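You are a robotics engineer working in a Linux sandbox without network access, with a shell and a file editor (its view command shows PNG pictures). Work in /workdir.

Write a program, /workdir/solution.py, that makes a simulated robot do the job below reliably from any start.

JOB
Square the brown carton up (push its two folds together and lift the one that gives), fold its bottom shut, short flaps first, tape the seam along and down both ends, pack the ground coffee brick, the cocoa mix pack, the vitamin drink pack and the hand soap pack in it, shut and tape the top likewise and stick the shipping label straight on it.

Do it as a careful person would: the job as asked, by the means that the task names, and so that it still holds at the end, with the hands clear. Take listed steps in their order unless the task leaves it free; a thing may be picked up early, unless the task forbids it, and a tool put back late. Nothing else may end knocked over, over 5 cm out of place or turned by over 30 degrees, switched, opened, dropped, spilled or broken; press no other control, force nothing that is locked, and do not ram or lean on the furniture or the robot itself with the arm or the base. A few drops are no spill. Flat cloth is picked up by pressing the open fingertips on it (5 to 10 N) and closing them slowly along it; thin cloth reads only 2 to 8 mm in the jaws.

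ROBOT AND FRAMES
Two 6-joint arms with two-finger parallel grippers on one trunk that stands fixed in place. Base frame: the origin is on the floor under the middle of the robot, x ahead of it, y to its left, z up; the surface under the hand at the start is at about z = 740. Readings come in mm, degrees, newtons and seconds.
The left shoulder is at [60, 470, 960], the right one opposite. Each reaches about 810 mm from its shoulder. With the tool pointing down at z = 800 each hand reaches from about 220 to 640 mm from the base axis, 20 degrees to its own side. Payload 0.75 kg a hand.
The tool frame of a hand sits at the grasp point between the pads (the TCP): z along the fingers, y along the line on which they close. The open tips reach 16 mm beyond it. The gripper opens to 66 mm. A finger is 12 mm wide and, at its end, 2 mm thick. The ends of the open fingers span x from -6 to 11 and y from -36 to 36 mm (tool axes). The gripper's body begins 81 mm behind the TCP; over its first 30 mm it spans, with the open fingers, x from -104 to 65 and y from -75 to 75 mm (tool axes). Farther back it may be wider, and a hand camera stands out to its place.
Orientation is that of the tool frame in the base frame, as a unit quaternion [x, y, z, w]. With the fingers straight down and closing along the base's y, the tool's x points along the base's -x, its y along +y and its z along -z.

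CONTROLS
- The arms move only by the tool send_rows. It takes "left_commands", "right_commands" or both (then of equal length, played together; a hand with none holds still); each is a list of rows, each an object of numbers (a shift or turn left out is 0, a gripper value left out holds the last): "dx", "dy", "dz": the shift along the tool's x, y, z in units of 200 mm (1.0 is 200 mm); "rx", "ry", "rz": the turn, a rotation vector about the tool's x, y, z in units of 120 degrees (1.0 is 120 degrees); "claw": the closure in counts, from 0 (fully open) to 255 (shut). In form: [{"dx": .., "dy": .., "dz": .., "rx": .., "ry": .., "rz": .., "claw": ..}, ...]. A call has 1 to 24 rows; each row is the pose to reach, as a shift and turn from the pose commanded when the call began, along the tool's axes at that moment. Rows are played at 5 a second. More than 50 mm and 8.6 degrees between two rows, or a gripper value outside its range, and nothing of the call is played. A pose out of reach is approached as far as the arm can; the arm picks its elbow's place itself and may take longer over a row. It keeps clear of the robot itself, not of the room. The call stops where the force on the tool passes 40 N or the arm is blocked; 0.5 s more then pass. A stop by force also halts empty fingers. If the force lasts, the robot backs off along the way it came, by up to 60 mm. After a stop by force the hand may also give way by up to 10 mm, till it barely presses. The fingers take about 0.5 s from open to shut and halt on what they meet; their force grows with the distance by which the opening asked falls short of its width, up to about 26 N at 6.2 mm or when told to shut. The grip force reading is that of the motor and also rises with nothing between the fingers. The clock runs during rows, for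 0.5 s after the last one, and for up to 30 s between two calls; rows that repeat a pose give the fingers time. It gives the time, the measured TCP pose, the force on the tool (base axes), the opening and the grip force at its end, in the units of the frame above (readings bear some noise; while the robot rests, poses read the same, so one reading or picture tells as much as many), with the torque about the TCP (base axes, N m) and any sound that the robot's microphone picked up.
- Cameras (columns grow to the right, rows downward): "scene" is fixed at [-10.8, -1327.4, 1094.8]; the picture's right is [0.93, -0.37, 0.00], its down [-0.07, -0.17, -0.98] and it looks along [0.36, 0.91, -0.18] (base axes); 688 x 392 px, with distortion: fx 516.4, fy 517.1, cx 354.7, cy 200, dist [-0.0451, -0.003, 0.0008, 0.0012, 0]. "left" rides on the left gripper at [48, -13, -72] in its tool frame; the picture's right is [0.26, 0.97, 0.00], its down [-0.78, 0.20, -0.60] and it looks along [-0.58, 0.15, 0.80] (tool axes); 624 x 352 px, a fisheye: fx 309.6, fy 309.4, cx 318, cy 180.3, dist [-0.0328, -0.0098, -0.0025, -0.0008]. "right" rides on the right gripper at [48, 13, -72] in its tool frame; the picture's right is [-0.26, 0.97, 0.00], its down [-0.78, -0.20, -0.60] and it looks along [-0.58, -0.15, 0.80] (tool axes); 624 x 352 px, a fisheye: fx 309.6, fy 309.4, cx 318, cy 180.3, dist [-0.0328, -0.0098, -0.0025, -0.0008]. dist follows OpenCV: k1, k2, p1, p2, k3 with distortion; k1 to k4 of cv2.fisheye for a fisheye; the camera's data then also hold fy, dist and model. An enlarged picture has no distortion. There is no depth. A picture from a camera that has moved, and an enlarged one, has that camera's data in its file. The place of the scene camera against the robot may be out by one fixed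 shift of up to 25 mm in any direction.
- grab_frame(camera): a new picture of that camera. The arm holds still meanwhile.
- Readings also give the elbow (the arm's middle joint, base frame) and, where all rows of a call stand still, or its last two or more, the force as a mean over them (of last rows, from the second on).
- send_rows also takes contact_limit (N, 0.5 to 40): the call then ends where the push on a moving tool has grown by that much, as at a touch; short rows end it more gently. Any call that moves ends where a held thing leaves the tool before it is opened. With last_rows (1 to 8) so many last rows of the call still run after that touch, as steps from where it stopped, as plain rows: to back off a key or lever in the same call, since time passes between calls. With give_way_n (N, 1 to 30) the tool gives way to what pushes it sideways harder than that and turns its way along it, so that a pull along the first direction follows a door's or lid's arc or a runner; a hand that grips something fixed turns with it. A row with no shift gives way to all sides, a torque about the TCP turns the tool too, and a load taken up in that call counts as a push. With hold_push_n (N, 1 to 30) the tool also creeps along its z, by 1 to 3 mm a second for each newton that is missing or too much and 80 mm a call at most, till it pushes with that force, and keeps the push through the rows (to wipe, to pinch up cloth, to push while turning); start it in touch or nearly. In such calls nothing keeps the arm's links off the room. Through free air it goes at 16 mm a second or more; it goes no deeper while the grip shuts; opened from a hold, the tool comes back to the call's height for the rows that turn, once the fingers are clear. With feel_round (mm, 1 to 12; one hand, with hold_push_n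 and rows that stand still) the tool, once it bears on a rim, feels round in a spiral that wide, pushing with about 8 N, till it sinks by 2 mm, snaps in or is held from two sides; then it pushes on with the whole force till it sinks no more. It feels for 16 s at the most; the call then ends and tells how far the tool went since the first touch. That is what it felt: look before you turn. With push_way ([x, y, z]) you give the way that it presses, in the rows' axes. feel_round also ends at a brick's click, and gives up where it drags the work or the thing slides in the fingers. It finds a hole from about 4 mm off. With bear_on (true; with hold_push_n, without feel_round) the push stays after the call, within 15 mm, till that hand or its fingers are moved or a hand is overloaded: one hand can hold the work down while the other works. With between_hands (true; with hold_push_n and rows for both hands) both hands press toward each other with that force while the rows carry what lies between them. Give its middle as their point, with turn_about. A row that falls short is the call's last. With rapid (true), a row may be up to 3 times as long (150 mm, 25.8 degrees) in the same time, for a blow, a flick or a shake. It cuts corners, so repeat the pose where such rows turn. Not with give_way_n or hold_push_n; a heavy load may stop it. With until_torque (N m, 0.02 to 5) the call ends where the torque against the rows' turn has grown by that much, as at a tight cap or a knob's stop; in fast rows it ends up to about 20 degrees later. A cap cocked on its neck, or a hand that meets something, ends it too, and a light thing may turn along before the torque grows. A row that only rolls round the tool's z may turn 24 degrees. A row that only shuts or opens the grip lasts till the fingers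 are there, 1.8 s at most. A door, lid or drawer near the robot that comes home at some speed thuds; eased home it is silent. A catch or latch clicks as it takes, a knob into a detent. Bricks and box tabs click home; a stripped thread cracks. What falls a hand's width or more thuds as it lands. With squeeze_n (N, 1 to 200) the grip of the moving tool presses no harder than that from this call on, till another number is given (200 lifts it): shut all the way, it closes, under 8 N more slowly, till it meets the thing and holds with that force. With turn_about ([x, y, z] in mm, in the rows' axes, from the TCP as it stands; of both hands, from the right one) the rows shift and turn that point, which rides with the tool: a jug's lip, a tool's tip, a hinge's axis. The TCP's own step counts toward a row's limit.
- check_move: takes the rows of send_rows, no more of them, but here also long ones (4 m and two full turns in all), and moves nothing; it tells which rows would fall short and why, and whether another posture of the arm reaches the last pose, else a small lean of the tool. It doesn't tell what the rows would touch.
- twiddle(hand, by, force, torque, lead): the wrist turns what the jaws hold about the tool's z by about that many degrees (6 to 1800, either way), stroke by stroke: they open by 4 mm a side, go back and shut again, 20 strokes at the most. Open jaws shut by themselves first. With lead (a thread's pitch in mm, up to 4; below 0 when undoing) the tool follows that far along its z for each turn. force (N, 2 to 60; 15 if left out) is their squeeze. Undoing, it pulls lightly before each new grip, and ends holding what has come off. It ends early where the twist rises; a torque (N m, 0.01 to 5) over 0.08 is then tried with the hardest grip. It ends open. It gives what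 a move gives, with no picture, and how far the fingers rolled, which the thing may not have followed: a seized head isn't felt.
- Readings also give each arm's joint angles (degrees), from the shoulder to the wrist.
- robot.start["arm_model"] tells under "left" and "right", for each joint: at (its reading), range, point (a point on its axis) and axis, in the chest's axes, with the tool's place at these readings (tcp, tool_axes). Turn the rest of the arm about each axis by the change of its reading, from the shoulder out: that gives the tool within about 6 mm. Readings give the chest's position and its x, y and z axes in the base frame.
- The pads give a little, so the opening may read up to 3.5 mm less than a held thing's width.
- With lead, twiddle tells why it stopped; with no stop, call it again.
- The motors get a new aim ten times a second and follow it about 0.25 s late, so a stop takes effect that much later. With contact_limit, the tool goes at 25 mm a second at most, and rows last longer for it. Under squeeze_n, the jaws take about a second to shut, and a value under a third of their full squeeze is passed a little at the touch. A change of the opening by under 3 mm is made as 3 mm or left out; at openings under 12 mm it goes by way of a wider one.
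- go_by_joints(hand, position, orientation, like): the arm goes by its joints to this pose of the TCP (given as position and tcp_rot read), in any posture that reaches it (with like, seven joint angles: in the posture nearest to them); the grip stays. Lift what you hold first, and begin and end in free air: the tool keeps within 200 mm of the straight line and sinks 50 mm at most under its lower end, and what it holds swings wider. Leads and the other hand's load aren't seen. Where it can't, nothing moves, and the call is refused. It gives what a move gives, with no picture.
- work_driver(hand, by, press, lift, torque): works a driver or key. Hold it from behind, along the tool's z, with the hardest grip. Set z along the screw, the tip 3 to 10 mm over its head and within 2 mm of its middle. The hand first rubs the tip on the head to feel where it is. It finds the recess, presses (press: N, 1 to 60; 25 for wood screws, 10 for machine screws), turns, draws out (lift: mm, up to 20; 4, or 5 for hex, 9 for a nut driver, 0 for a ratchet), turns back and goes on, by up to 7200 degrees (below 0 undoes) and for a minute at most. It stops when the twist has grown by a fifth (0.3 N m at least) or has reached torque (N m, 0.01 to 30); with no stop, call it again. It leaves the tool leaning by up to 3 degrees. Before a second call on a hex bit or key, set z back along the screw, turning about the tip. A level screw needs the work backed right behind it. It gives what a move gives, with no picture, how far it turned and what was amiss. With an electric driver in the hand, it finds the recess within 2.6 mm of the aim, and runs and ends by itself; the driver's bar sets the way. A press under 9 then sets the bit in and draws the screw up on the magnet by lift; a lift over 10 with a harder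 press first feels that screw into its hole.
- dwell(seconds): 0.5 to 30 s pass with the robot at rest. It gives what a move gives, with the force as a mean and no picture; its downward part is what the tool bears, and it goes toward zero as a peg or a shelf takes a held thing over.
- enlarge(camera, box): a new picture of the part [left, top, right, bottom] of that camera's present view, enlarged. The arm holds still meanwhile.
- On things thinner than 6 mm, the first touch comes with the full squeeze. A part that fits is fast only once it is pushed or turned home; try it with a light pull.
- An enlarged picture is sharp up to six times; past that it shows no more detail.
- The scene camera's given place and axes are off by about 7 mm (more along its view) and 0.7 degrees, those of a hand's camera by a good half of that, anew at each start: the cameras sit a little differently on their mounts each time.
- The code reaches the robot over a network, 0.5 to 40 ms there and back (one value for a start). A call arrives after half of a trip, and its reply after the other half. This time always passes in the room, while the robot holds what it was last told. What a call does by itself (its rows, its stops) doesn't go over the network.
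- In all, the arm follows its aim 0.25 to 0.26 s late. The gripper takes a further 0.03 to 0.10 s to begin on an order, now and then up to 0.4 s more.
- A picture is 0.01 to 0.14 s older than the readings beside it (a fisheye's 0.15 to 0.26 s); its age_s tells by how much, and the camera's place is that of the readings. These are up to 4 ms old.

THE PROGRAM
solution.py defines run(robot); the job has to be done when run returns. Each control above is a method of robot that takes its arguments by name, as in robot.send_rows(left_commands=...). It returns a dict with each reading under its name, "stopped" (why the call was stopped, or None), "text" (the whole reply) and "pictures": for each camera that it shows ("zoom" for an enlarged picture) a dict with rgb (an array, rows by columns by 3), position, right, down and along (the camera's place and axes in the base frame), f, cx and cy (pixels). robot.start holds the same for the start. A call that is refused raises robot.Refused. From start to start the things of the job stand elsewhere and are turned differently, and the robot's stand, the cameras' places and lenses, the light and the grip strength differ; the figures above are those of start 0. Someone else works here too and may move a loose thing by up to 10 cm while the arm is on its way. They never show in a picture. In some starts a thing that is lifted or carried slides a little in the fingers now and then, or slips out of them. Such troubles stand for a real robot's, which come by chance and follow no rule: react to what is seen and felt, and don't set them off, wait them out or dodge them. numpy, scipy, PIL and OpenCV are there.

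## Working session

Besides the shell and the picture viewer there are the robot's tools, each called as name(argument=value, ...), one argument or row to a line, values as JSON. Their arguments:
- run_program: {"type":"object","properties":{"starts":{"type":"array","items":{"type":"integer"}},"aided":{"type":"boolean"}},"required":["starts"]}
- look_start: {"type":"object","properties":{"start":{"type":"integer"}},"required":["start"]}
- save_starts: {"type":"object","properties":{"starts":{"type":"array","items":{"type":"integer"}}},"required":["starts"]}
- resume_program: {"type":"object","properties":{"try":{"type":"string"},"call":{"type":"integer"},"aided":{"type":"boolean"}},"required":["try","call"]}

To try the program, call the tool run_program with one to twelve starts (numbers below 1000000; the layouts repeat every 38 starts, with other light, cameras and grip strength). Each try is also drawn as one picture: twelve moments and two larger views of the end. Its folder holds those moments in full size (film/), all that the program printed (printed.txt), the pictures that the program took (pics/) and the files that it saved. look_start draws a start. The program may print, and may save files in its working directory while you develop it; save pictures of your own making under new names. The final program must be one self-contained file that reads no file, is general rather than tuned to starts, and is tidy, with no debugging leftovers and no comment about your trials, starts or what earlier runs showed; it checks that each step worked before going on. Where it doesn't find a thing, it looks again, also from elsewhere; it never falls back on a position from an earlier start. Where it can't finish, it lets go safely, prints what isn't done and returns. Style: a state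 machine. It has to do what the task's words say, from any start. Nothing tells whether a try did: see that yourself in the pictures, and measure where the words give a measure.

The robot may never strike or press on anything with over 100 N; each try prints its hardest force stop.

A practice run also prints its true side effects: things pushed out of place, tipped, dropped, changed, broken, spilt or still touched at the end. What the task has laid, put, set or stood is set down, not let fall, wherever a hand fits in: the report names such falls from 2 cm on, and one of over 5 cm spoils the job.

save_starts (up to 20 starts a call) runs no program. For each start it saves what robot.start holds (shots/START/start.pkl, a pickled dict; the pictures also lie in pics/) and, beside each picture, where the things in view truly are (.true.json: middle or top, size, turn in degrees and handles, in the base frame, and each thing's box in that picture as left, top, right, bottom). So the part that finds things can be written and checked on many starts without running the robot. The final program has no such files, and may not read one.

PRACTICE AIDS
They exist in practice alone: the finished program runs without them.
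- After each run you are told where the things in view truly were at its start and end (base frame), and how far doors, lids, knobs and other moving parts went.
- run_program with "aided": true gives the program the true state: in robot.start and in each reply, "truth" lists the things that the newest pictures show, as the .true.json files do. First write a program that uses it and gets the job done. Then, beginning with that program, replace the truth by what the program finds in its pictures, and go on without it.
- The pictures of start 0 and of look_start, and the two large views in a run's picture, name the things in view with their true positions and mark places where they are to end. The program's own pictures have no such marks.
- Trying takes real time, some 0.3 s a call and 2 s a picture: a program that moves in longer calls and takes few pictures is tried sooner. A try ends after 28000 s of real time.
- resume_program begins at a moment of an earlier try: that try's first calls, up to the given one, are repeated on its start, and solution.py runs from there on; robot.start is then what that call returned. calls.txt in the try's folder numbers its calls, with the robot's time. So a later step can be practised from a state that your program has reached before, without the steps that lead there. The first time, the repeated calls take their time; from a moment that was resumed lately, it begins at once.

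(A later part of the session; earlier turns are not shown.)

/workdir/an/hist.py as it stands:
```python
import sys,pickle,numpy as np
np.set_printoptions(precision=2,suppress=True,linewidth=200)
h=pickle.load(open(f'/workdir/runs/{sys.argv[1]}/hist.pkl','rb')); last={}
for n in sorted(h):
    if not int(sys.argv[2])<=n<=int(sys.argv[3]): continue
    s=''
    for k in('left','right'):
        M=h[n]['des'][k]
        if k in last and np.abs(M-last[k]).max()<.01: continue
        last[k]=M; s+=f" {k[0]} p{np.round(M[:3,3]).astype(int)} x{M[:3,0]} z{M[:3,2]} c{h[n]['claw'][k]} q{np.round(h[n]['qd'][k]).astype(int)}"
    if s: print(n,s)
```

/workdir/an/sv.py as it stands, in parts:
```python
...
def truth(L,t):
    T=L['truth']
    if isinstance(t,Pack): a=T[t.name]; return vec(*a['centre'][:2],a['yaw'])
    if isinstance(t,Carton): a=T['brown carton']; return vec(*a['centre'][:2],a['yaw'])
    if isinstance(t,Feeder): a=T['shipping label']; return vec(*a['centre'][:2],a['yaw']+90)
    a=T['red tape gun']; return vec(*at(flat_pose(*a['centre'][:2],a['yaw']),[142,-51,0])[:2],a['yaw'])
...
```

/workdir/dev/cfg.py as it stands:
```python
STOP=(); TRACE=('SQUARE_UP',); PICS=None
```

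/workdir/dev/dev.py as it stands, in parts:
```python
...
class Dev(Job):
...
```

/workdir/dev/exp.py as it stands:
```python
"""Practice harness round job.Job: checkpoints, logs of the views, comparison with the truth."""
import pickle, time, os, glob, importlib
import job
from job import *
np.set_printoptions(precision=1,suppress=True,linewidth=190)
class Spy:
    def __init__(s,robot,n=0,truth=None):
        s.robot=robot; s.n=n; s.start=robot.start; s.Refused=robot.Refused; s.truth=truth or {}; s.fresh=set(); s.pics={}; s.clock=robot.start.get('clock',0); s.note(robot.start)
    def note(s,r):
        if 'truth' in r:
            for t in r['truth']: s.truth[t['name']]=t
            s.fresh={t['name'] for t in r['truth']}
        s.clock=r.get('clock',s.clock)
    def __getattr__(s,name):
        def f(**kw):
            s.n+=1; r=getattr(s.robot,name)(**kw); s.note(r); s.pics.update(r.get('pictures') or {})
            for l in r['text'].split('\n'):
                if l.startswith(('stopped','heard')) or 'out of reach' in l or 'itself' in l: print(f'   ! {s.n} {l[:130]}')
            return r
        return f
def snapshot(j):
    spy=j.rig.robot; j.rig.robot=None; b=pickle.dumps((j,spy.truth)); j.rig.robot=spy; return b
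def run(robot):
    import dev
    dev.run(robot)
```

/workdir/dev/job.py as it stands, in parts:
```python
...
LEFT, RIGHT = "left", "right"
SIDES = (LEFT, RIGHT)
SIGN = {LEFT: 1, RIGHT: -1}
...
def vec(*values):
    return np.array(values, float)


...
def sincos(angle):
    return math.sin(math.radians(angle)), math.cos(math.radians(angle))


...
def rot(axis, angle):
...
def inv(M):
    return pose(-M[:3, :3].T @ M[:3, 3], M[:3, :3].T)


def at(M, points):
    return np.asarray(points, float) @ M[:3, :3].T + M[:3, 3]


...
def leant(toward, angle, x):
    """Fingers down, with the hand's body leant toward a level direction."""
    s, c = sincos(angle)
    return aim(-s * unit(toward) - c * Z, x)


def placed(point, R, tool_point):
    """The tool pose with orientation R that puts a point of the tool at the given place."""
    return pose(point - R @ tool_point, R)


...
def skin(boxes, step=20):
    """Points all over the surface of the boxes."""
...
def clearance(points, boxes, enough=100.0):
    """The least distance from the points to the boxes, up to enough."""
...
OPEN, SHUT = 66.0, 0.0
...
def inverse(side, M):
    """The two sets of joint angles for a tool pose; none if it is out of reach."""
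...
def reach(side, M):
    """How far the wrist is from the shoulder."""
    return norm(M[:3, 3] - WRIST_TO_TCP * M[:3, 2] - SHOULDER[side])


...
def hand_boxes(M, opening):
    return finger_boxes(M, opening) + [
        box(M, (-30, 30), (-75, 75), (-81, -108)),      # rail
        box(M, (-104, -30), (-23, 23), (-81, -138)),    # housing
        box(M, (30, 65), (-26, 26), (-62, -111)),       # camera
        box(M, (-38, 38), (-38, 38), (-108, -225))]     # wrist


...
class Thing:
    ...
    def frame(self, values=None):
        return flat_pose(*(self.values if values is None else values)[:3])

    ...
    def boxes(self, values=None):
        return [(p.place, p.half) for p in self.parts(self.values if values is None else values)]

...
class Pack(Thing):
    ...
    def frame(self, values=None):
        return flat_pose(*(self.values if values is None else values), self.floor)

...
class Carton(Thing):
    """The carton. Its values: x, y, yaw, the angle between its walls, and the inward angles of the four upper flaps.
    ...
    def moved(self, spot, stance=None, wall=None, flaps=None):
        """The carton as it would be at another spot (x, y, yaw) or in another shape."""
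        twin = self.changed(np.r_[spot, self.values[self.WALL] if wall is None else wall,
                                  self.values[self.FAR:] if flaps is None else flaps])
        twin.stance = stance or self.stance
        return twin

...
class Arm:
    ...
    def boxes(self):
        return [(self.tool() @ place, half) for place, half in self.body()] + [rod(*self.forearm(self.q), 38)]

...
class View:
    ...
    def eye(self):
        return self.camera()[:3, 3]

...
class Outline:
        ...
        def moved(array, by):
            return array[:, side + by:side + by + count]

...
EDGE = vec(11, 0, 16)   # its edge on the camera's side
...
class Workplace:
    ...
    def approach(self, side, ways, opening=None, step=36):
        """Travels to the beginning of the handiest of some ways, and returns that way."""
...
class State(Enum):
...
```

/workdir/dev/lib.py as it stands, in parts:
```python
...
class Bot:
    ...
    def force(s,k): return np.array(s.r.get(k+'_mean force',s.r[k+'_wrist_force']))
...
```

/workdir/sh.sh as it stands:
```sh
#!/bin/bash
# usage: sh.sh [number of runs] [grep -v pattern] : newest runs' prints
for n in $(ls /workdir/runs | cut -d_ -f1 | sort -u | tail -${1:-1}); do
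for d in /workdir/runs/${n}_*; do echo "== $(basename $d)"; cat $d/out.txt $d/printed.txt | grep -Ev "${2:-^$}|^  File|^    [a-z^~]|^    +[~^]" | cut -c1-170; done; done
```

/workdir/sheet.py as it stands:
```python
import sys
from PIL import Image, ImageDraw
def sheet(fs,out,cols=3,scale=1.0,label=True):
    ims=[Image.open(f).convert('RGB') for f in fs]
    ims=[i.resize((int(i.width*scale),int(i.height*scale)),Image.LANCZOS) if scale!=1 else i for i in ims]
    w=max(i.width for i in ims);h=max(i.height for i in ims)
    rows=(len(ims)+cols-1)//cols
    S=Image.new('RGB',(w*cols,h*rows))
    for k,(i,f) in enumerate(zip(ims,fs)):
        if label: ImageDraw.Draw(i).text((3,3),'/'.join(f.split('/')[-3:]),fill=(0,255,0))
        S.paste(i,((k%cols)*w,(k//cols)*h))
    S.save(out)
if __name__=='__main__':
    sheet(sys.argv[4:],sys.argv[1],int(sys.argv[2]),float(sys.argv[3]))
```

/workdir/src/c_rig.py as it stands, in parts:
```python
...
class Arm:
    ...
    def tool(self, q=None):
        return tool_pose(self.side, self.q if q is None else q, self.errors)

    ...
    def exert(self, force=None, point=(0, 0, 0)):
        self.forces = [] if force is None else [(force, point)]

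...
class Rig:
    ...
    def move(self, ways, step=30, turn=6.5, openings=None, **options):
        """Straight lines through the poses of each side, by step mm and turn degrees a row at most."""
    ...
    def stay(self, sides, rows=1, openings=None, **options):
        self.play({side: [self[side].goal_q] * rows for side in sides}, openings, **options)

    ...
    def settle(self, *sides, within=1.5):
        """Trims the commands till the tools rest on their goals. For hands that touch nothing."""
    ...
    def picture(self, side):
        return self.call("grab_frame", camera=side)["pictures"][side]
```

resume_program(
  try="062_start13",
  call=151,
  aided=true,
)

```text
start 13: the program ran to its end; ended at 299 s after 27 calls; force stops 0; side effects: none; picture: runs/063_start13/film.png
truly, at the start (base frame, mm): brown carton middle [380.0, -203.0, 742.0], turned 23.0 degrees; ground coffee brick middle [338.0, 23.0, 760.0], turned 2.0 degrees; brown carton inside top [398.0, -244.0, 818.0], turned 23.0 degrees; cocoa mix pack middle [322.0, 152.0, 758.0], turned -155.0 degrees; vitamin drink pack middle [494.0, 144.0, 755.0], turned 96.0 degrees; hand soap pack middle [437.0, 304.0, 755.0], turned -178.0 degrees; shipping label middle [603.0, 86.0, 815.0], turned -110.0 degrees; brown carton left wall middle [348.0, -216.0, 748.0], turned to 2.0 degrees (shut 90.0, open 0.0); brown carton left bottom flap middle [381.0, -295.0, 748.0], turned to 0.0 degrees (shut 90.0, open 0.0); brown carton front bottom flap middle [415.0, -285.0, 742.0], turned to 0.0 degrees (shut 90.0, open 0.0); brown carton left top flap middle [315.0, -138.0, 748.0], turned to 0.0 degrees (shut 90.0, open 0.0); brown carton back wall middle [518.0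, -144.0, 751.0], turned to 178.0 degrees (shut 90.0, open 0.0); brown carton front top flap middle [346.0, -121.0, 742.0], turned to 0.0 degrees (shut 90.0, open 0.0); brown carton back bottom flap middle [553.0, -226.0, 751.0], turned to 0.0 degrees (shut 90.0, open 0.0); brown carton back top flap middle [484.0, -62.0, 751.0], turned to 0.0 degrees (shut 90.0, open 0.0); brown carton right bottom flap middle [584.0, -209.0, 744.0], turned to -0.0 degrees (shut 90.0, open 0.0)
truly, at the end (base frame, mm): ground coffee brick middle [555.0, 326.0, 760.0], turned 0.0 degrees; brown carton inside top [293.0, -142.0, 818.0], turned -87.0 degrees; cocoa mix pack middle [316.0, 329.0, 758.0], turned -179.0 degrees; hand soap pack middle [437.0, 304.0, 755.0], turned -178.0 degrees; shipping label middle [603.0, 86.0, 815.0], turned -110.0 degrees; brown carton back wall middle [340.0, -176.0, 891.0], turned to 104.1 degrees (shut 90.0, open 0.0); brown carton back top flap middle [429.0, -172.0, 891.0], turned to 0.3 degrees (shut 90.0, open 0.0); brown carton right wall middle [345.0, -270.0, 816.0], turned to 75.9 degrees (shut 90.0, open 0.0); brown carton right top flap middle [430.0, -265.0, 816.0], turned to 0.0 degrees (shut 90.0, open 0.0); brown carton back bottom flap middle [251.0, -181.0, 892.0], turned to -1.3 degrees (shut 90.0, open 0.0); brown carton right bottom flap middle [260.0, -274.0, 816.0], turned to 0.0 degrees (shut 90.0, open 0.0); brown carton left wall middle [333.0, -46.0, 817.0], turned to 75.9 degrees (shut 90.0, open 0.0); brown carton left top flap middle [418.0, -42.0, 817.0], turned to 0.2 degrees (shut 90.0, open 0.0); brown carton left bottom flap middle [248.0, -52.0, 817.0], turned to 1.0 degrees (shut 90.0, open 0.0); red tape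 gun middle [535.0, -482.0, 769.0], turned 12.0 degrees; label feeder middle [628.0, 77.0, 777.0], turned -110.0 degrees
truly, parts that move: brown carton left wall turns from 90 (shut) to 0 (open) degrees: 2 at the start, 2 to 135 on the way, 75.9 at the end; brown carton left bottom flap turns from 90 (shut) to 0 (open) degrees: 0 at the start, 0 to 4.4 on the way, 1 at the end; brown carton front bottom flap turns from 90 (shut) to 0 (open) degrees: 0 at the start, 0 to 1.3 on the way, 1.2 at the end; brown carton left top flap turns from 90 (shut) to 0 (open) degrees: 0 at the start, 0 to 0.4 on the way, 0.2 at the end; brown carton back wall turns from 90 (shut) to 0 (open) degrees: 178 at the start, 45 to 178 on the way, 104.1 at the end; brown carton front top flap turns from 90 (shut) to 0 (open) degrees: 0 at the start, 0 to 0.1 on the way, 0.1 at the end; brown carton back bottom flap turns from 90 (shut) to 0 (open) degrees: 0 at the start, -1.5 to 0.5 on the way, -1.3 at the end; brown carton back top flap turns from 90 (shut) to 0 (open) degrees: 0 at the start, 0 to 0.4 on the way, 0.3 at the end
```

```bash
cd /workdir; ./sh.sh
```

```text
== 063_start13
0.6 from /workdir/runs/062_start13/ck/0151_SQUARE_UP_t256.pkl
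151 t=256 SQUARE_UP
  152 l[-137,0,31] lag[-3,0,2] F[-4,-2,2] w0  T[345,-129,742] yaw -84 tilt 0 lW2
  153 r[282,-2,30] lag[-1,-2,-1] F[1,1,1] w0  T[345,-129,742] yaw -84 tilt 0 lW2
  154 l[-134,-1,6] lag[-3,-1,1] F[-5,-2,2] w0 r[281,-2,6] lag[0,-2,-1] F[1,1,2] w0  T[345,-129,742] yaw -84 tilt 0 lW2
  155 l[-131,-1,5] lag[1,-1,0] F[-5,-2,1] w0 r[280,0,7] lag[-1,0,0] F[0,-2,-1] w0  T[345,-129,742] yaw -84 tilt 0 lW2
  156 l[-121,3,3] lag[-1,3,4] F[-13,-4,10] w0 r[269,2,3] lag[0,2,2] F[1,2,1] w0  T[345,-129,742] yaw -84 tilt 0 lW2
  157 l[-118,4,3] lag[2,4,4] F[-15,-1,7] w0 r[268,2,3] lag[-1,2,2] F[11,2,1] w0  T[345,-129,742] yaw -84 tilt 0 lW2
  158 l[-117,4,3] lag[3,4,4] F[-29,-1,7] w0 r[269,0,2] lag[0,0,1] F[25,3,1] w0  T[345,-129,742] yaw -84 tilt 0 lW2
  159 l[-116,5,4] lag[4,5,4] F[-32,-3,6] w0 r[269,1,18] lag[1,1,4] F[22,2,-2] w0  T[345,-129,742] yaw -84 tilt 0 lW7
  160 l[-116,5,3] lag[4,5,4] F[-22,-1,6] w0 r[266,-1,36] lag[1,-1,3] F[16,0,-1] w0  T[345,-129,742] yaw -84 tilt 0 lW14
  161 l[-116,5,3] lag[4,5,4] F[-16,-1,9] w0 r[256,3,64] lag[1,3,5] F[12,-1,0] w0  T[345,-129,742] yaw -84 tilt 0 lW25
  162 l[-117,4,3] lag[3,4,4] F[-3,4,3] w0 r[243,2,85] lag[1,2,5] F[8,0,1] w0  T[345,-129,742] yaw -84 tilt 0 lW35
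  163 l[-117,4,3] lag[2,4,5] F[-2,2,4] w0 r[227,3,105] lag[0,3,5] F[7,-1,1] w0  T[345,-129,742] yaw -84 tilt 0 lW45
  164 l[-117,4,3] lag[2,4,4] F[-1,3,3] w0 r[210,4,121] lag[0,3,5] F[6,-1,2] w0  T[345,-129,742] yaw -84 tilt 0 lW54
  165 l[-117,4,3] lag[2,4,3] F[1,4,1] w0 r[193,5,133] lag[0,4,5] F[7,-4,7] w0  T[345,-129,742] yaw -84 tilt 0 lW62
  166 l[-118,3,3] lag[1,2,-1] F[3,3,-2] w0 r[178,5,142] lag[0,5,5] F[8,-2,10] w0  T[345,-129,742] yaw -84 tilt 0 lW68
  167 l[-118,0,4] lag[0,0,-4] F[1,4,-4] w0 r[162,5,148] lag[-1,5,6] F[7,-1,7] w0  T[345,-129,742] yaw -84 tilt 0 lW74
  168 l[-120,0,12] lag[0,0,-2] F[4,2,-2] w0 r[142,5,154] lag[-1,5,8] F[7,-2,13] w0  T[345,-129,742] yaw -84 tilt 0 lW81
  169 l[-120,-2,17] lag[1,-2,-3] F[4,2,-3] w0 r[123,5,157] lag[-2,4,10] F[4,-2,13] w0  T[345,-129,742] yaw -84 tilt 0 lW88
  170 l[-126,-1,25] lag[1,-1,-3] F[4,2,-4] w0 r[96,5,156] lag[-5,4,13] F[3,-2,16] w0  T[345,-129,742] yaw -84 tilt 0 lW98
  171 at100 T[345,-129,742] yaw -84 tilt 0 lW98 [-1,-1,-3] [3,6,13]
  172 l[-50,1,177] lag[-46,0,-10] F[-6,-2,0] w0  T[345,-129,742] yaw -84 tilt 0 lW99
   ! 173 left hand out of reach, approached as far as the arm can: row 5 (row 5: the arm would meet the other arm; short by 6.0 mm and 6.0 
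  173 l[-26,3,181] lag[-22,1,-5] F[-7,-2,0] w0  T[345,-129,742] yaw -84 tilt 0 lW99
   ! 174 left hand out of reach, approached as far as the arm can: row 3 (row 3: the arm would meet the other arm; short by 8.0 mm and 0.0 
  174 l[-24,-7,163] lag[-20,-9,1] F[-2,1,12] w0  T[345,-129,742] yaw -84 tilt 0 lW99
  175 r[146,0,184] lag[0,0,2] F[-3,4,0] w0  T[345,-129,742] yaw -84 tilt 0 lW98
  176 l[-102,-40,119] lag[-19,-41,1] F[7,4,5] w0  T[345,-129,742] yaw -84 tilt 0 bB-2 fB1 lB4 lW135
  177 l[-3,17,213] lag[-26,15,14] F[-7,-2,0] w0  T[345,-129,742] yaw -84 tilt 0 bB-1 fB1 lB1 lW76
  178 squared T[345,-129,742] yaw -84 tilt 0 bB-1 fB1 lB1 lW76
```

```bash
cd /workdir; tail -17 runs/062_start13/calls.txt | tr '\n' ';'; python3 sheet.py pics/s.png 2 1 runs/062_start13/film/1[01]*
```

```text
151 256.2 s grab_frame;152 261.6 s send_rows;153 266.1 s send_rows;154 267.2 s send_rows;155 267.9 s send_rows;156 268.6 s send_rows;157 269.4 s send_rows;158 270.7 s send_rows;159 271.6 s send_rows;160 272.3 s send_rows;161 273.2 s send_rows;162 274.4 s send_rows;163 275.9 s send_rows;164 277.2 s send_rows;165 278.5 s send_rows;166 281.1 s send_rows;167 281.1 s grab_frame;
```

View /workdir/pics/s.png

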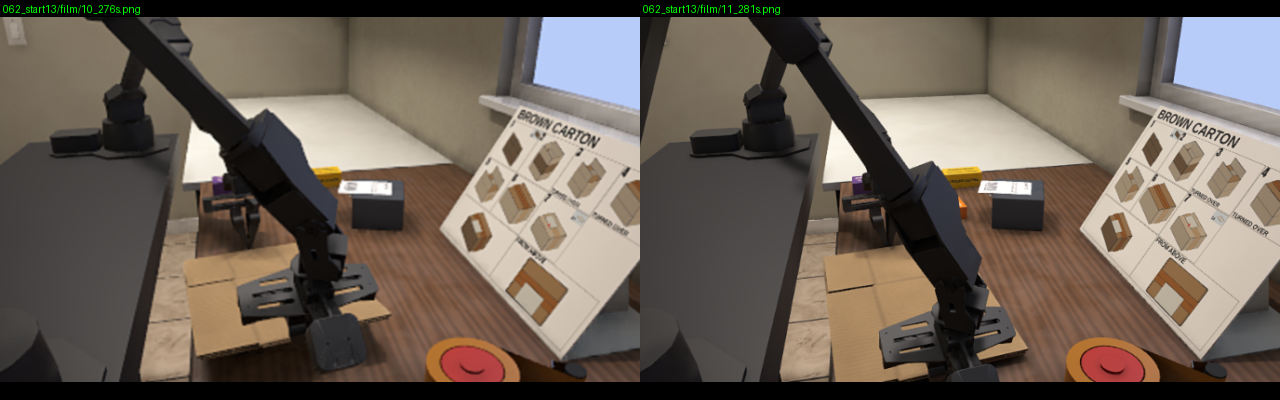

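```bash
cd /workdir; cat >> dev/dev.py <<'E'
import trial
if hasattr(trial,'patch'): trial.patch(Dev)
E
cat > dev/trial.py <<'E'
from exp import *
def patch(Dev):
    def square_up(s):
        rig,c=s.rig,s.carton; F=c.frame(); u=F[:3,0]; wall=lambda: s.rig.robot.truth['brown carton left wall']['now']
        L=lambda g,z,lean=14: F@placed(vec(-110-g,0,z),leant(-X,lean,X),EDGE); R=lambda g,z: F@placed(vec(260+g,0,z),leant(X,18,-X),EDGE)
        s.approach(LEFT,[[L(12,30),L(0,3)]],SHUT); s.approach(RIGHT,[[R(12,30),R(0,3)]],SHUT)
        rig.move({LEFT:L(10,10),RIGHT:R(10,10)},12); rig.settle(*SIDES,within=1); rig.picture(LEFT)
        for k in SIDES: rig[k].exert(-4*Z,EDGE)
        rig.move({LEFT:L(10,2),RIGHT:R(10,3)},4); z0={k:at(inv(F)@rig[k].tool(),EDGE)[2] for k in SIDES}; print('touch',z0)
        for hl,hr in ((0,0),(0,2.5),(0,5),(0,7),(2,5),(0,5)):
            for k in SIDES: rig[k].exert()
            rig.move({LEFT:L(6,z0[LEFT]+hl+1),RIGHT:R(6,z0[RIGHT]+hr)},4); rig.settle(*SIDES,within=.6)
            rig.move({LEFT:L(0,z0[LEFT]+hl-.5),RIGHT:R(0,z0[RIGHT]+hr)},3); o=f'{hl} {hr} w{wall():.1f} '
            for f in (5,9,13,17,21):
                for k in SIDES: rig[k].exert(SIGN[k]*f*u,EDGE)
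                if f==5: rig.stay(SIDES); o+=str([at(inv(F)@rig[k].tool(),EDGE).round(1)-(0,0,z0[k]) for k in SIDES])
                rig.move({LEFT:L(0,z0[LEFT]+hl-.5),RIGHT:R(0,z0[RIGHT]+hr+7)},4); o+=f' | {f}: w{wall():.1f} F{rig[LEFT].force@u:.0f},{rig[RIGHT].force@u:.0f} z{at(inv(F)@rig[RIGHT].tool(),EDGE)[2]-z0[RIGHT]:.0f}'
                if wall()>4: break
            print(o)
            for k in SIDES: rig[k].exert()
            rig.move({LEFT:L(7,z0[LEFT]+2),RIGHT:[R(0,z0[RIGHT]+hr),R(8,z0[RIGHT]+hr),R(8,35),R(-25,35)]},12)
            rig[RIGHT].exert(-10*Z,EDGE); rig.move({RIGHT:R(-25,12)},8); rig[RIGHT].exert(); rig.move({RIGHT:[R(-25,35),R(10,35),R(10,12)]},12)
        return State.DONE
    Dev.square_up=square_up
E
echo "STOP=(); TRACE=(); PICS=None" > dev/cfg.py
```

```text
(no output)
```

resume_program(
  try="062_start13",
  call=151,
  aided=true,
)

```text
start 13: the program ran to its end; ended at 300 s after 40 calls; force stops 1, the hardest at 46 N; side effects: wj carton left is still touched; picture: runs/064_start13/film.png
truly, at the start (base frame, mm): brown carton middle [380.0, -203.0, 742.0], turned 23.0 degrees; ground coffee brick middle [338.0, 23.0, 760.0], turned 2.0 degrees; brown carton inside top [398.0, -244.0, 818.0], turned 23.0 degrees; cocoa mix pack middle [322.0, 152.0, 758.0], turned -155.0 degrees; vitamin drink pack middle [494.0, 144.0, 755.0], turned 96.0 degrees; hand soap pack middle [437.0, 304.0, 755.0], turned -178.0 degrees; shipping label middle [603.0, 86.0, 815.0], turned -110.0 degrees; brown carton left wall middle [348.0, -216.0, 748.0], turned to 2.0 degrees (shut 90.0, open 0.0); brown carton left bottom flap middle [381.0, -295.0, 748.0], turned to 0.0 degrees (shut 90.0, open 0.0); brown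 carton front bottom flap middle [415.0, -285.0, 742.0], turned to 0.0 degrees (shut 90.0, open 0.0); brown carton left top flap middle [315.0, -138.0, 748.0], turned to 0.0 degrees (shut 90.0, open 0.0); brown carton back wall middle [518.0, -144.0, 751.0], turned to 178.0 degrees (shut 90.0, open 0.0); brown carton front top flap middle [346.0, -121.0, 742.0], turned to 0.0 degrees (shut 90.0, open 0.0); brown carton back bottom flap middle [553.0, -226.0, 751.0], turned to 0.0 degrees (shut 90.0, open 0.0); brown carton back top flap middle [484.0, -62.0, 751.0], turned to 0.0 degrees (shut 90.0, open 0.0); brown carton right bottom flap middle [584.0, -209.0, 744.0], turned to -0.0 degrees (shut 90.0, open 0.0)
truly, at the end (base frame, mm): brown carton middle [347.0, -88.0, 742.0], turned -86.0 degrees; ground coffee brick middle [555.0, 326.0, 760.0], turned 0.0 degrees; brown carton inside top [303.0, -91.0, 818.0], turned -86.0 degrees; cocoa mix pack middle [316.0, 329.0, 758.0], turned -179.0 degrees; vitamin drink pack middle [494.0, 144.0, 755.0], turned 96.0 degrees; hand soap pack middle [437.0, 304.0, 755.0], turned -178.0 degrees; shipping label middle [603.0, 86.0, 815.0], turned -110.0 degrees; brown carton left wall middle [345.0, -53.0, 748.0], turned to 2.0 degrees (shut 90.0, open 0.0); brown carton left bottom flap middle [260.0, -59.0, 748.0], turned to -0.0 degrees (shut 90.0, open 0.0); brown carton left top flap middle [430.0, -47.0, 748.0], turned to 0.1 degrees (shut 90.0, open 0.0); brown carton front bottom flap middle [259.0, -94.0, 742.0], turned to 0.2 degrees (shut 90.0, open 0.0); brown carton right wall middle [360.0, -273.0, 744.0], turned to 2.0 degrees (shut 90.0, open 0.0); brown carton right top flap middle [445.0, -267.0,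 744.0], turned to 0.0 degrees (shut 90.0, open 0.0); brown carton right bottom flap middle [275.0, -279.0, 744.0], turned to 0.0 degrees (shut 90.0, open 0.0); brown carton back wall middle [357.0, -238.0, 751.0], turned to 178.0 degrees (shut 90.0, open 0.0); brown carton back top flap middle [446.0, -232.0, 751.0], turned to 0.4 degrees (shut 90.0, open 0.0)
truly, parts that move: brown carton left wall turns from 90 (shut) to 0 (open) degrees: 2 at the start, 2 to 2.1 on the way, 2 at the end; brown carton left bottom flap turns from 90 (shut) to 0 (open) degrees: 0 at the start, 0 to 0 on the way, -0 at the end; brown carton front bottom flap turns from 90 (shut) to 0 (open) degrees: 0 at the start, 0 to 0.2 on the way, 0.2 at the end; brown carton left top flap turns from 90 (shut) to 0 (open) degrees: 0 at the start, 0 to 0.2 on the way, 0.1 at the end; brown carton back wall turns from 90 (shut) to 0 (open) degrees: 178 at the start, 178 to 178 on the way, 178 at the end; brown carton front top flap turns from 90 (shut) to 0 (open) degrees: 0 at the start, 0 to 0.1 on the way, 0.1 at the end; brown carton back bottom flap turns from 90 (shut) to 0 (open) degrees: 0 at the start, 0 to 0.4 on the way, 0.4 at the end; brown carton back top flap turns from 90 (shut) to 0 (open) degrees: 0 at the start, 0 to 0.4 on the way, 0.4 at the end
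```

```bash
cd /workdir; cat runs/064*/out.txt | sed 's/array//g' | cut -c1-260
```

```text
0.6 from /workdir/runs/063_start13/ck/0151_SQUARE_UP_t256.pkl
151 t=256 SQUARE_UP
touch {'left': np.float64(5.484089825921011), 'right': np.float64(4.079690113092639)}
0 0 w2.0 [([-104.2,   -0.6,    5.1]), ([259.3,  -0.4,   0.3])] | 5: w2.0 F-9,6 z5 | 9: w2.0 F-6,10 z6 | 13: w2.0 F-9,9 z6 | 17: w2.0 F-3,1 z8 | 21: w2.0 F-1,1 z8
0 2.5 w2.0 [([-107.5,    2.3,    7.6]), ([255.8,   3.6,   5.5])] | 5: w2.0 F-11,-1 z12 | 9: w2.0 F-9,-0 z12 | 13: w2.0 F-10,1 z13 | 17: w2.0 F-8,-0 z14 | 21: w2.0 F-8,0 z15
   ! 191 stopped in row 1 (left hand): the force on the tool passed its limit at 46 N (the readings are from after the stop); the commanded
/job.py", line 807, in settle
    self.stay(off)
    ~~~~~~~~~^^^^^
  File "/workdir/dev/job.py", line 785, in stay
    self.play({side: [self[side].goal_q] * rows for side in sides}, openings, **options)
    ~~~~~~~~~^^^^^^^^^^^^^^^^^^^^^^^^^^^^^^^^^^^^^^^^^^^^^^^^^^^^^^^^^^^^^^^^^^^^^^^^^^^
  File "/workdir/dev/job.py", line 723, in play
    self.send({side: steps[side][first:first + ROWS_PER_CALL] for side in tracks}, options)
    ~~~~~~~~~^^^^^^^^^^^^^^^^^^^^^^^^^^^^^^^^^^^^^^^^^^^^^^^^^^^^^^^^^^^^^^^^^^^^^^^^^^^^^^
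  File "/workdir/dev/dev.py", line 11, in send
    try: Rig.send(s,steps,options)
         ~~~~~~~~^^^^^^^^^^^^^^^^^
  File "/workdir/dev/job.py", line 744, in send
    raise Stopped(reply["stopped"])
job.Stopped: stopped in row 1 (left hand): the force on the tool passed its limit at 46 N (the readings are from after the stop); the commanded pose is now the measured one
```

```bash
cd /workdir; cat > dev/trial.py <<'E'
from exp import *
def patch(Dev):
    def square_up(s):
        rig,c=s.rig,s.carton; F=c.frame(); u=F[:3,0]; wall=lambda: s.rig.robot.truth['brown carton left wall']['now']
        L=lambda g,z,lean=13: F@placed(vec(-110-g,0,z),leant(-X,lean,X),EDGE); R=lambda g,z: F@placed(vec(260+g,0,z),leant(X,18,-X),EDGE)
        s.approach(LEFT,[[L(12,30),L(0,3)]],SHUT); s.approach(RIGHT,[[R(12,30),R(0,3)]],SHUT)
        rig.move({LEFT:L(7,10),RIGHT:R(10,10)},12); rig.settle(*SIDES,within=1); rig.picture(LEFT)
        for k in SIDES: rig[k].exert(-5*Z,EDGE)
        rig.move({LEFT:L(6,2),RIGHT:R(10,3)},4); z0={k:at(inv(F)@rig[k].tool(),EDGE)[2] for k in SIDES}; print('touch',z0,rig[LEFT].force,rig[RIGHT].force)
        rig.move({LEFT:L(0,2)},3)
        for hr in (0,2,4,6,7.5,4):
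            rig[RIGHT].exert(); rig[LEFT].exert(-5*Z,EDGE)
            rig.move({RIGHT:R(6,z0[RIGHT]+hr)},4)
            if hr: rig.settle(RIGHT,within=.6)
            rig.move({RIGHT:R(0,z0[RIGHT]+hr)},3); o=f'{hr} w{wall():.1f} '
            for f in (5,9,13,17,21):
                for k in SIDES: rig[k].exert(SIGN[k]*f*u-5*(k==LEFT)*Z,EDGE)
                if f==5: rig.stay(SIDES); o+=str([at(inv(F)@rig[k].tool(),EDGE).round(1)-(0,0,z0[k]) for k in SIDES])
                rig.move({LEFT:L(0,2),RIGHT:R(0,z0[RIGHT]+hr+7)},4); o+=f' | {f}: w{wall():.1f} F{rig[LEFT].force@u:.0f},{rig[RIGHT].force@u:.0f} z{at(inv(F)@rig[LEFT].tool(),EDGE)[2]-z0[LEFT]:.0f},{at(inv(F)@rig[RIGHT].tool(),EDGE)[2]-z0[RIGHT]:.0f}'
                if wall()>4: break
            print(o)
            rig[RIGHT].exert(); rig[LEFT].exert(-5*Z,EDGE)
            rig.move({LEFT:L(0,2),RIGHT:[R(0,z0[RIGHT]+hr),R(8,z0[RIGHT]+hr),R(8,35),R(-25,35)]},12)
            rig[RIGHT].exert(-10*Z,EDGE); rig.move({RIGHT:R(-25,12)},8); rig[RIGHT].exert(); rig.move({RIGHT:[R(-25,35),R(10,35),R(10,12)]},12)
        return State.DONE
    Dev.square_up=square_up
E
```

```text
(no output)
```

resume_program(
  try="062_start13",
  call=151,
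  aided=true,
)

```text
start 13: the program ran to its end; ended at 284 s after 23 calls; force stops 1, the hardest at 41 N; side effects: wj carton back is still touched; picture: runs/065_start13/film.png
truly, at the start (base frame, mm): brown carton middle [380.0, -203.0, 742.0], turned 23.0 degrees; ground coffee brick middle [338.0, 23.0, 760.0], turned 2.0 degrees; brown carton inside top [398.0, -244.0, 818.0], turned 23.0 degrees; cocoa mix pack middle [322.0, 152.0, 758.0], turned -155.0 degrees; vitamin drink pack middle [494.0, 144.0, 755.0], turned 96.0 degrees; hand soap pack middle [437.0, 304.0, 755.0], turned -178.0 degrees; shipping label middle [603.0, 86.0, 815.0], turned -110.0 degrees; brown carton left wall middle [348.0, -216.0, 748.0], turned to 2.0 degrees (shut 90.0, open 0.0); brown carton left bottom flap middle [381.0, -295.0, 748.0], turned to 0.0 degrees (shut 90.0, open 0.0); brown carton front bottom flap middle [415.0, -285.0, 742.0], turned to 0.0 degrees (shut 90.0, open 0.0); brown carton left top flap middle [315.0, -138.0, 748.0], turned to 0.0 degrees (shut 90.0, open 0.0); brown carton back wall middle [518.0, -144.0, 751.0], turned to 178.0 degrees (shut 90.0, open 0.0); brown carton front top flap middle [346.0, -121.0, 742.0], turned to 0.0 degrees (shut 90.0, open 0.0); brown carton back bottom flap middle [553.0, -226.0, 751.0], turned to 0.0 degrees (shut 90.0, open 0.0); brown carton back top flap middle [484.0, -62.0, 751.0], turned to 0.0 degrees (shut 90.0, open 0.0); brown carton right bottom flap middle [584.0, -209.0, 744.0], turned to -0.0 degrees (shut 90.0, open 0.0)
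truly, at the end (base frame, mm): brown carton middle [352.0, -163.0, 746.0], turned -82.0 degrees; ground coffee brick middle [555.0, 326.0, 760.0], turned 0.0 degrees; brown carton inside top [308.0, -171.0, 822.0], turned -82.0 degrees; cocoa mix pack middle [316.0, 329.0, 758.0], turned -179.0 degrees; vitamin drink pack middle [494.0, 144.0, 755.0], turned 96.0 degrees; hand soap pack middle [437.0, 304.0, 755.0], turned -178.0 degrees; shipping label middle [603.0, 86.0, 815.0], turned -110.0 degrees; brown carton back wall middle [372.0, -311.0, 749.0], turned to 178.0 degrees (shut 90.0, open 0.0); brown carton right top flap middle [461.0, -334.0, 742.0], turned to 0.1 degrees (shut 90.0, open 0.0); brown carton left wall middle [347.0, -128.0, 753.0], turned to 2.0 degrees (shut 90.0, open 0.0); brown carton back bottom flap middle [284.0, -323.0, 749.0], turned to 0.3 degrees (shut 90.0, open 0.0); brown carton back top flap middle [460.0, -299.0, 749.0], turned to 0.3 degrees (shut 90.0, open 0.0); brown carton left bottom flap middle [263.0, -140.0, 753.0], turned to 0.0 degrees (shut 90.0, open 0.0); brown carton left top flap middle [431.0, -116.0, 753.0], turned to 0.2 degrees (shut 90.0, open 0.0); brown carton front bottom flap middle [264.0, -175.0, 746.0], turned to 0.1 degrees (shut 90.0, open 0.0); red tape gun middle [535.0, -482.0, 769.0], turned 12.0 degrees
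truly, parts that move: brown carton left wall turns from 90 (shut) to 0 (open) degrees: 2 at the start, 2 to 2 on the way, 2 at the end; brown carton left bottom flap turns from 90 (shut) to 0 (open) degrees: 0 at the start, 0 to 0 on the way, 0 at the end; brown carton front bottom flap turns from 90 (shut) to 0 (open) degrees: 0 at the start, 0 to 0.1 on the way, 0.1 at the end; brown carton left top flap turns from 90 (shut) to 0 (open) degrees: 0 at the start, 0 to 0.2 on the way, 0.2 at the end; brown carton back wall turns from 90 (shut) to 0 (open) degrees: 178 at the start, 178 to 178 on the way, 178 at the end; brown carton front top flap turns from 90 (shut) to 0 (open) degrees: 0 at the start, 0 to 0.1 on the way, 0.1 at the end; brown carton back bottom flap turns from 90 (shut) to 0 (open) degrees: 0 at the start, 0 to 0.4 on the way, 0.3 at the end; brown carton back top flap turns from 90 (shut) to 0 (open) degrees: 0 at the start, 0 to 0.4 on the way, 0.3 at the end
```

```bash
cd /workdir; cat runs/065*/out.txt | sed 's/array//g' | cut -c1-260 | grep -v '^  '
```

```text
0.6 from /workdir/runs/064_start13/ck/0151_SQUARE_UP_t256.pkl
151 t=256 SQUARE_UP
touch {'left': np.float64(5.059735692273364), 'right': np.float64(4.061326443521386)} [-5.3 10.5 14.8] [-5.5 -2.1 14.5]
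0 w2.0 [([-113.2,    0.6,    0.3]), ([257. ,   1.2,   3.5])] | 5: w2.0 F-17,0 z0,10 | 9: w2.0 F-6,0 z1,11 | 13: w2.0 F-7,1 z1,12 | 17: w2.0 F-5,1 z2,12 | 21: w2.0 F-4,-1 z7,13
job.py", line 807, in settle
job.Stopped: stopped in row 1 (right hand): the force on the tool passed its limit at 41 N (the readings are from after the stop); the commanded pose is now the measured one
```

```bash
cd /workdir; python3 an/hist.py 027_start18 48 66 | cut -c1-200; head -30 runs/027*/out.txt | cut -c1-150 | grep -v unreach | head -14; python3 - <<'E'
import sys; sys.path.insert(0,'/workdir/dev')
from job import *
c=Carton().moved((365,-125,-90),'tube',100); hand=skin(hand_boxes(np.eye(4),0),8)
for rl in (-18,-22,-26):
  for ll,x0,dy in ((35,-12,0),(40,-12,0),(40,-12,20),(40,0,20),(45,0,20),(45,-10,20)):
    s,co=sincos(100); Rr=c.frame()@placed(vec(110+150*co+6,dy,3.6+150*s-2),leant(X,rl,-X),EDGE)
    L=c.frame()@placed(vec(x0+150*co,-dy,7.2+150*s),leant(rot(Z,20)@-X,ll,rot(Z,20)@X),vec(-6,0,16))
    print(rl,ll,x0,dy,round(clearance(at(L,hand),hand_boxes(Rr,0))),round(clearance(at(L,skin(hand_boxes(np.eye(4),0)[8:],8)),c.boxes())),round(reach(LEFT,L)),round(reach(RIGHT,Rr)),[q.round() for q in inverse(LEFT,L)][:1])
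E
```

```text
48  l p[ 427  -59 1043] x[ 0.   -0.91  0.42] z[ 0.   -0.42 -0.91] c255 q[ 51  64  20  18  76 142] r p[ 422 -353 1008] x[ 0.    0.93 -0.37] z[ 0.   -0.37 -0.93] c255 q[ 26  12  86 -16  95 117]
49  r p[ 274 -255  960] x[-0.05 -1.   -0.07] z[ 0.94 -0.03 -0.35] c0 q[ 79  -5 146 -80  72  51]
50  r p[ 265 -251  957] x[ 0.03 -1.   -0.  ] z[ 0.94  0.03 -0.34] c0 q[ 81  -6 148 -82  71  49]
51  r p[ 317 -250  888] x[ 0.03 -1.    0.  ] z[ 0.94  0.03 -0.34] c0 q[  68   12  147 -101   67   68]
56  r p[ 317 -250  958] x[ 0.03 -1.    0.  ] z[ 0.94  0.03 -0.34] c255 q[ 68  -4 145 -92  63  48]
58  l p[ 427   91 1043] x[ 0.   -0.91  0.42] z[ 0.   -0.42 -0.91] c255 q[ 38  22  66  22  76 128]
59  r p[ 400 -223 1013] x[-1.  0.  0.] z[ 0.  0. -1.] c255 q[34 14 81  4 89 34]
60  r p[ 400 -223  989] x[-1.  0.  0.] z[ 0.  0. -1.] c255 q[34 14 84  4 85 34]
61  r p[ 400 -223  974] x[-1.  0.  0.] z[ 0.  0. -1.] c255 q[34 15 87  4 82 34]
63  r p[ 400 -223 1044] x[-1.  0.  0.] z[ 0.  0. -1.] c100 q[34 14 75  4 95 34]
65  r p[ 261 -130 1039] x[ 0.   -0.98 -0.2 ] z[ 0.    0.2  -0.98] c255 q[ 53   1  93  10  80 -37]
66  r p[ 261 -130  995] x[ 0.   -0.98 -0.2 ] z[-0.    0.2  -0.98] c255 q[ 53   3 100  10  72 -39]
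64 free l tip [416.1 173.3 979.4] F [ 3.2 -1.2  0.5] r tip [ 401.7 -222.  1021.9] F [-0.2 -0.3 -2.3]
    carton [407.0, -68.0, 866.0] yaw 179.0 tilt 90 backB=-0 backT=0 backW=96 frontB=0 frontT=1 leftB=0 leftT=0 leftW=84 rightB=-0 rightT=-0 rightW=84
    carton back bottom flap {'centre': [388.0, -221.0, 955.0], 'handles': [[352.0, -221.0, 985.0]], 'axis': [-1.0, 0.02, 0.0], 'pivot': [388.0, -221.0
    carton front bottom flap {'centre': [407.0, -69.0, 955.0], 'handles': [[443.0, -70.0, 985.0]], 'axis': [1.0, -0.02, 0.0], 'pivot': [407.0, -68.0, 
    carton left bottom flap {'centre': [509.0, -147.0, 951.0], 'handles': [[506.0, -171.0, 981.0]], 'axis': [-0.13, -0.99, 0.0], 'pivot': [509.0, -147
    carton right bottom flap {'centre': [286.0, -142.0, 951.0], 'handles': [[289.0, -118.0, 981.0]], 'axis': [0.13, 0.99, 0.0], 'pivot': [286.0, -142.
   plan right (46, 3, array([ 53,   1,  93,  10,  80, -37]), array([ 47,  14, 104,  13,  58, -48]))
67 p0 l tip [416.6 174.  980.1] F [ 2.1 -1.  -1. ] r tip [ 259.9 -125.3  975.2] F [0.8 0.6 2. ]
    carton [407.0, -68.0, 866.0] yaw 179.0 tilt 90 backB=-0 backT=0 backW=96 frontB=0 frontT=1 leftB=0 leftT=0 leftW=84 rightB=-0 rightT=-0 rightW=84
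69 p1 l tip [416.6 174.  980.1] F [ 2.3 -0.8  0.2] r tip [ 283.6 -129.5  976.5] F [-2.2 -1.9 -0.4]
    carton [412.0, -69.0, 866.0] yaw 179.0 tilt 90 backB=-0 backT=0 backW=98 frontB=0 frontT=1 leftB=0 leftT=0 leftW=82 rightB=2 rightT=-0 rightW=82
71 p2 l tip [416.6 174.  980.9] F [ 2.  -1.2 -0.1] r tip [ 305.4 -128.8  972.9] F [-4.6 -3.1  3.5]
    carton [414.0, -68.0, 866.0] yaw 179.0 tilt 90 backB=-0 backT=0 backW=95 frontB=0 frontT=1 leftB=0 leftT=0 leftW=85 rightB=15 rightT=-0 rightW=85
74 p3 l tip [416.2 174.2 980.3] F [ 1.9 -1.1 -0.4] r tip [ 316.2 -133.8  938.8] F [0.1 1.4 2.6]
-18 35 -12 0 17 34 530 457 [array([ 59.,  38.,  69.,  10.,  39., 164.])]
-18 40 -12 0 25 26 513 457 [array([ 59.,  35.,  75.,  14.,  31., 159.])]
-18 40 -12 20 36 26 504 471 [array([ 61.,  33.,  79.,  12.,  29., 162.])]
-18 40 0 20 25 18 514 471 [array([ 62.,  35.,  75.,  11.,  30., 164.])]
-18 45 0 20 34 11 498 471 [array([ 61.,  34.,  81.,  17.,  22., 158.])]
-18 45 -10 20 44 18 489 471 [array([ 61.,  32.,  84.,  19.,  21., 156.])]
-22 35 -12 0 15 34 530 466 [array([ 59.,  38.,  69.,  10.,  39., 164.])]
-22 40 -12 0 22 26 513 466 [array([ 59.,  35.,  75.,  14.,  31., 159.])]
-22 40 -12 20 32 26 504 479 [array([ 61.,  33.,  79.,  12.,  29., 162.])]
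-22 40 0 20 23 18 514 479 [array([ 62.,  35.,  75.,  11.,  30., 164.])]
-22 45 0 20 30 11 498 479 [array([ 61.,  34.,  81.,  17.,  22., 158.])]
-22 45 -10 20 39 18 489 479 [array([ 61.,  32.,  84.,  19.,  21., 156.])]
-26 35 -12 0 18 34 530 474 [array([ 59.,  38.,  69.,  10.,  39., 164.])]
-26 40 -12 0 23 26 513 474 [array([ 59.,  35.,  75.,  14.,  31., 159.])]
-26 40 -12 20 31 26 504 487 [array([ 61.,  33.,  79.,  12.,  29., 162.])]
-26 40 0 20 23 18 514 487 [array([ 62.,  35.,  75.,  11.,  30., 164.])]
-26 45 0 20 29 11 498 487 [array([ 61.,  34.,  81.,  17.,  22., 158.])]
-26 45 -10 20 37 18 489 487 [array([ 61.,  32.,  84.,  19.,  21., 156.])]
```

```bash
cd /workdir; ls; ls src dev an; wc -l src/*.py; cat build.sh sh.sh solution.py
```

```text
an
build.sh
dev
dry.py
pics
runs
sh.sh
sheet.py
shots
showtrue.py
solution.py
src
start0
an:
cal1.pkl
cal1.py
cal2.py
cal3.py
col.py
col2.py
design.py
gun1.py
hist.py
layouts.py
plan1.py
plat.py
sag.pkl
sag.py
sag2.py
sag3.py
spots.py
sv.py
sv2.py
t1.py
tab2.py
tables.py
tips.py
tips2.py
turn1.py

dev:
__pycache__
cal18.pkl
cam.py
cfg.py
dev.py
draw.py
exp.py
exp_survey.py
fitcam.py
job.py
kin.py
lib.py
off.py
steps.py
trial.py

src:
a_geometry.py
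b_things.py
c_rig.py
d_sight.py
e_ways.py
f_job.py
g_plan.py
h_job.py
h_skills.py
i_job.py
  281 src/a_geometry.py
  219 src/b_things.py
  310 src/c_rig.py
  355 src/d_sight.py
  112 src/e_ways.py
  122 src/f_job.py
  159 src/g_plan.py
    4 src/h_job.py
  127 src/h_skills.py
   77 src/i_job.py
 1766 total
#!/bin/bash
cd /workdir; cat src/[a-z]_*.py > dev/job.py; python3 -c "import ast;ast.parse(open('/workdir/dev/job.py').read())"; wc -l dev/job.py
#!/bin/bash
# usage: sh.sh [number of runs] [grep -v pattern] : newest runs' prints
for n in $(ls /workdir/runs | cut -d_ -f1 | sort -u | tail -${1:-1}); do
for d in /workdir/runs/${n}_*; do echo "== $(basename $d)"; cat $d/out.txt $d/printed.txt | grep -Ev "${2:-^$}|^  File|^    [a-z^~]|^    +[~^]" | cut -c1-170; done; done
import sys
sys.path.insert(0,'/workdir/dev')
def run(robot):
    import exp, contextlib, traceback
    with open('out.txt','w') as f, contextlib.redirect_stdout(f):
        try: exp.run(robot)
        except Exception: print(traceback.format_exc()[-900:])
```

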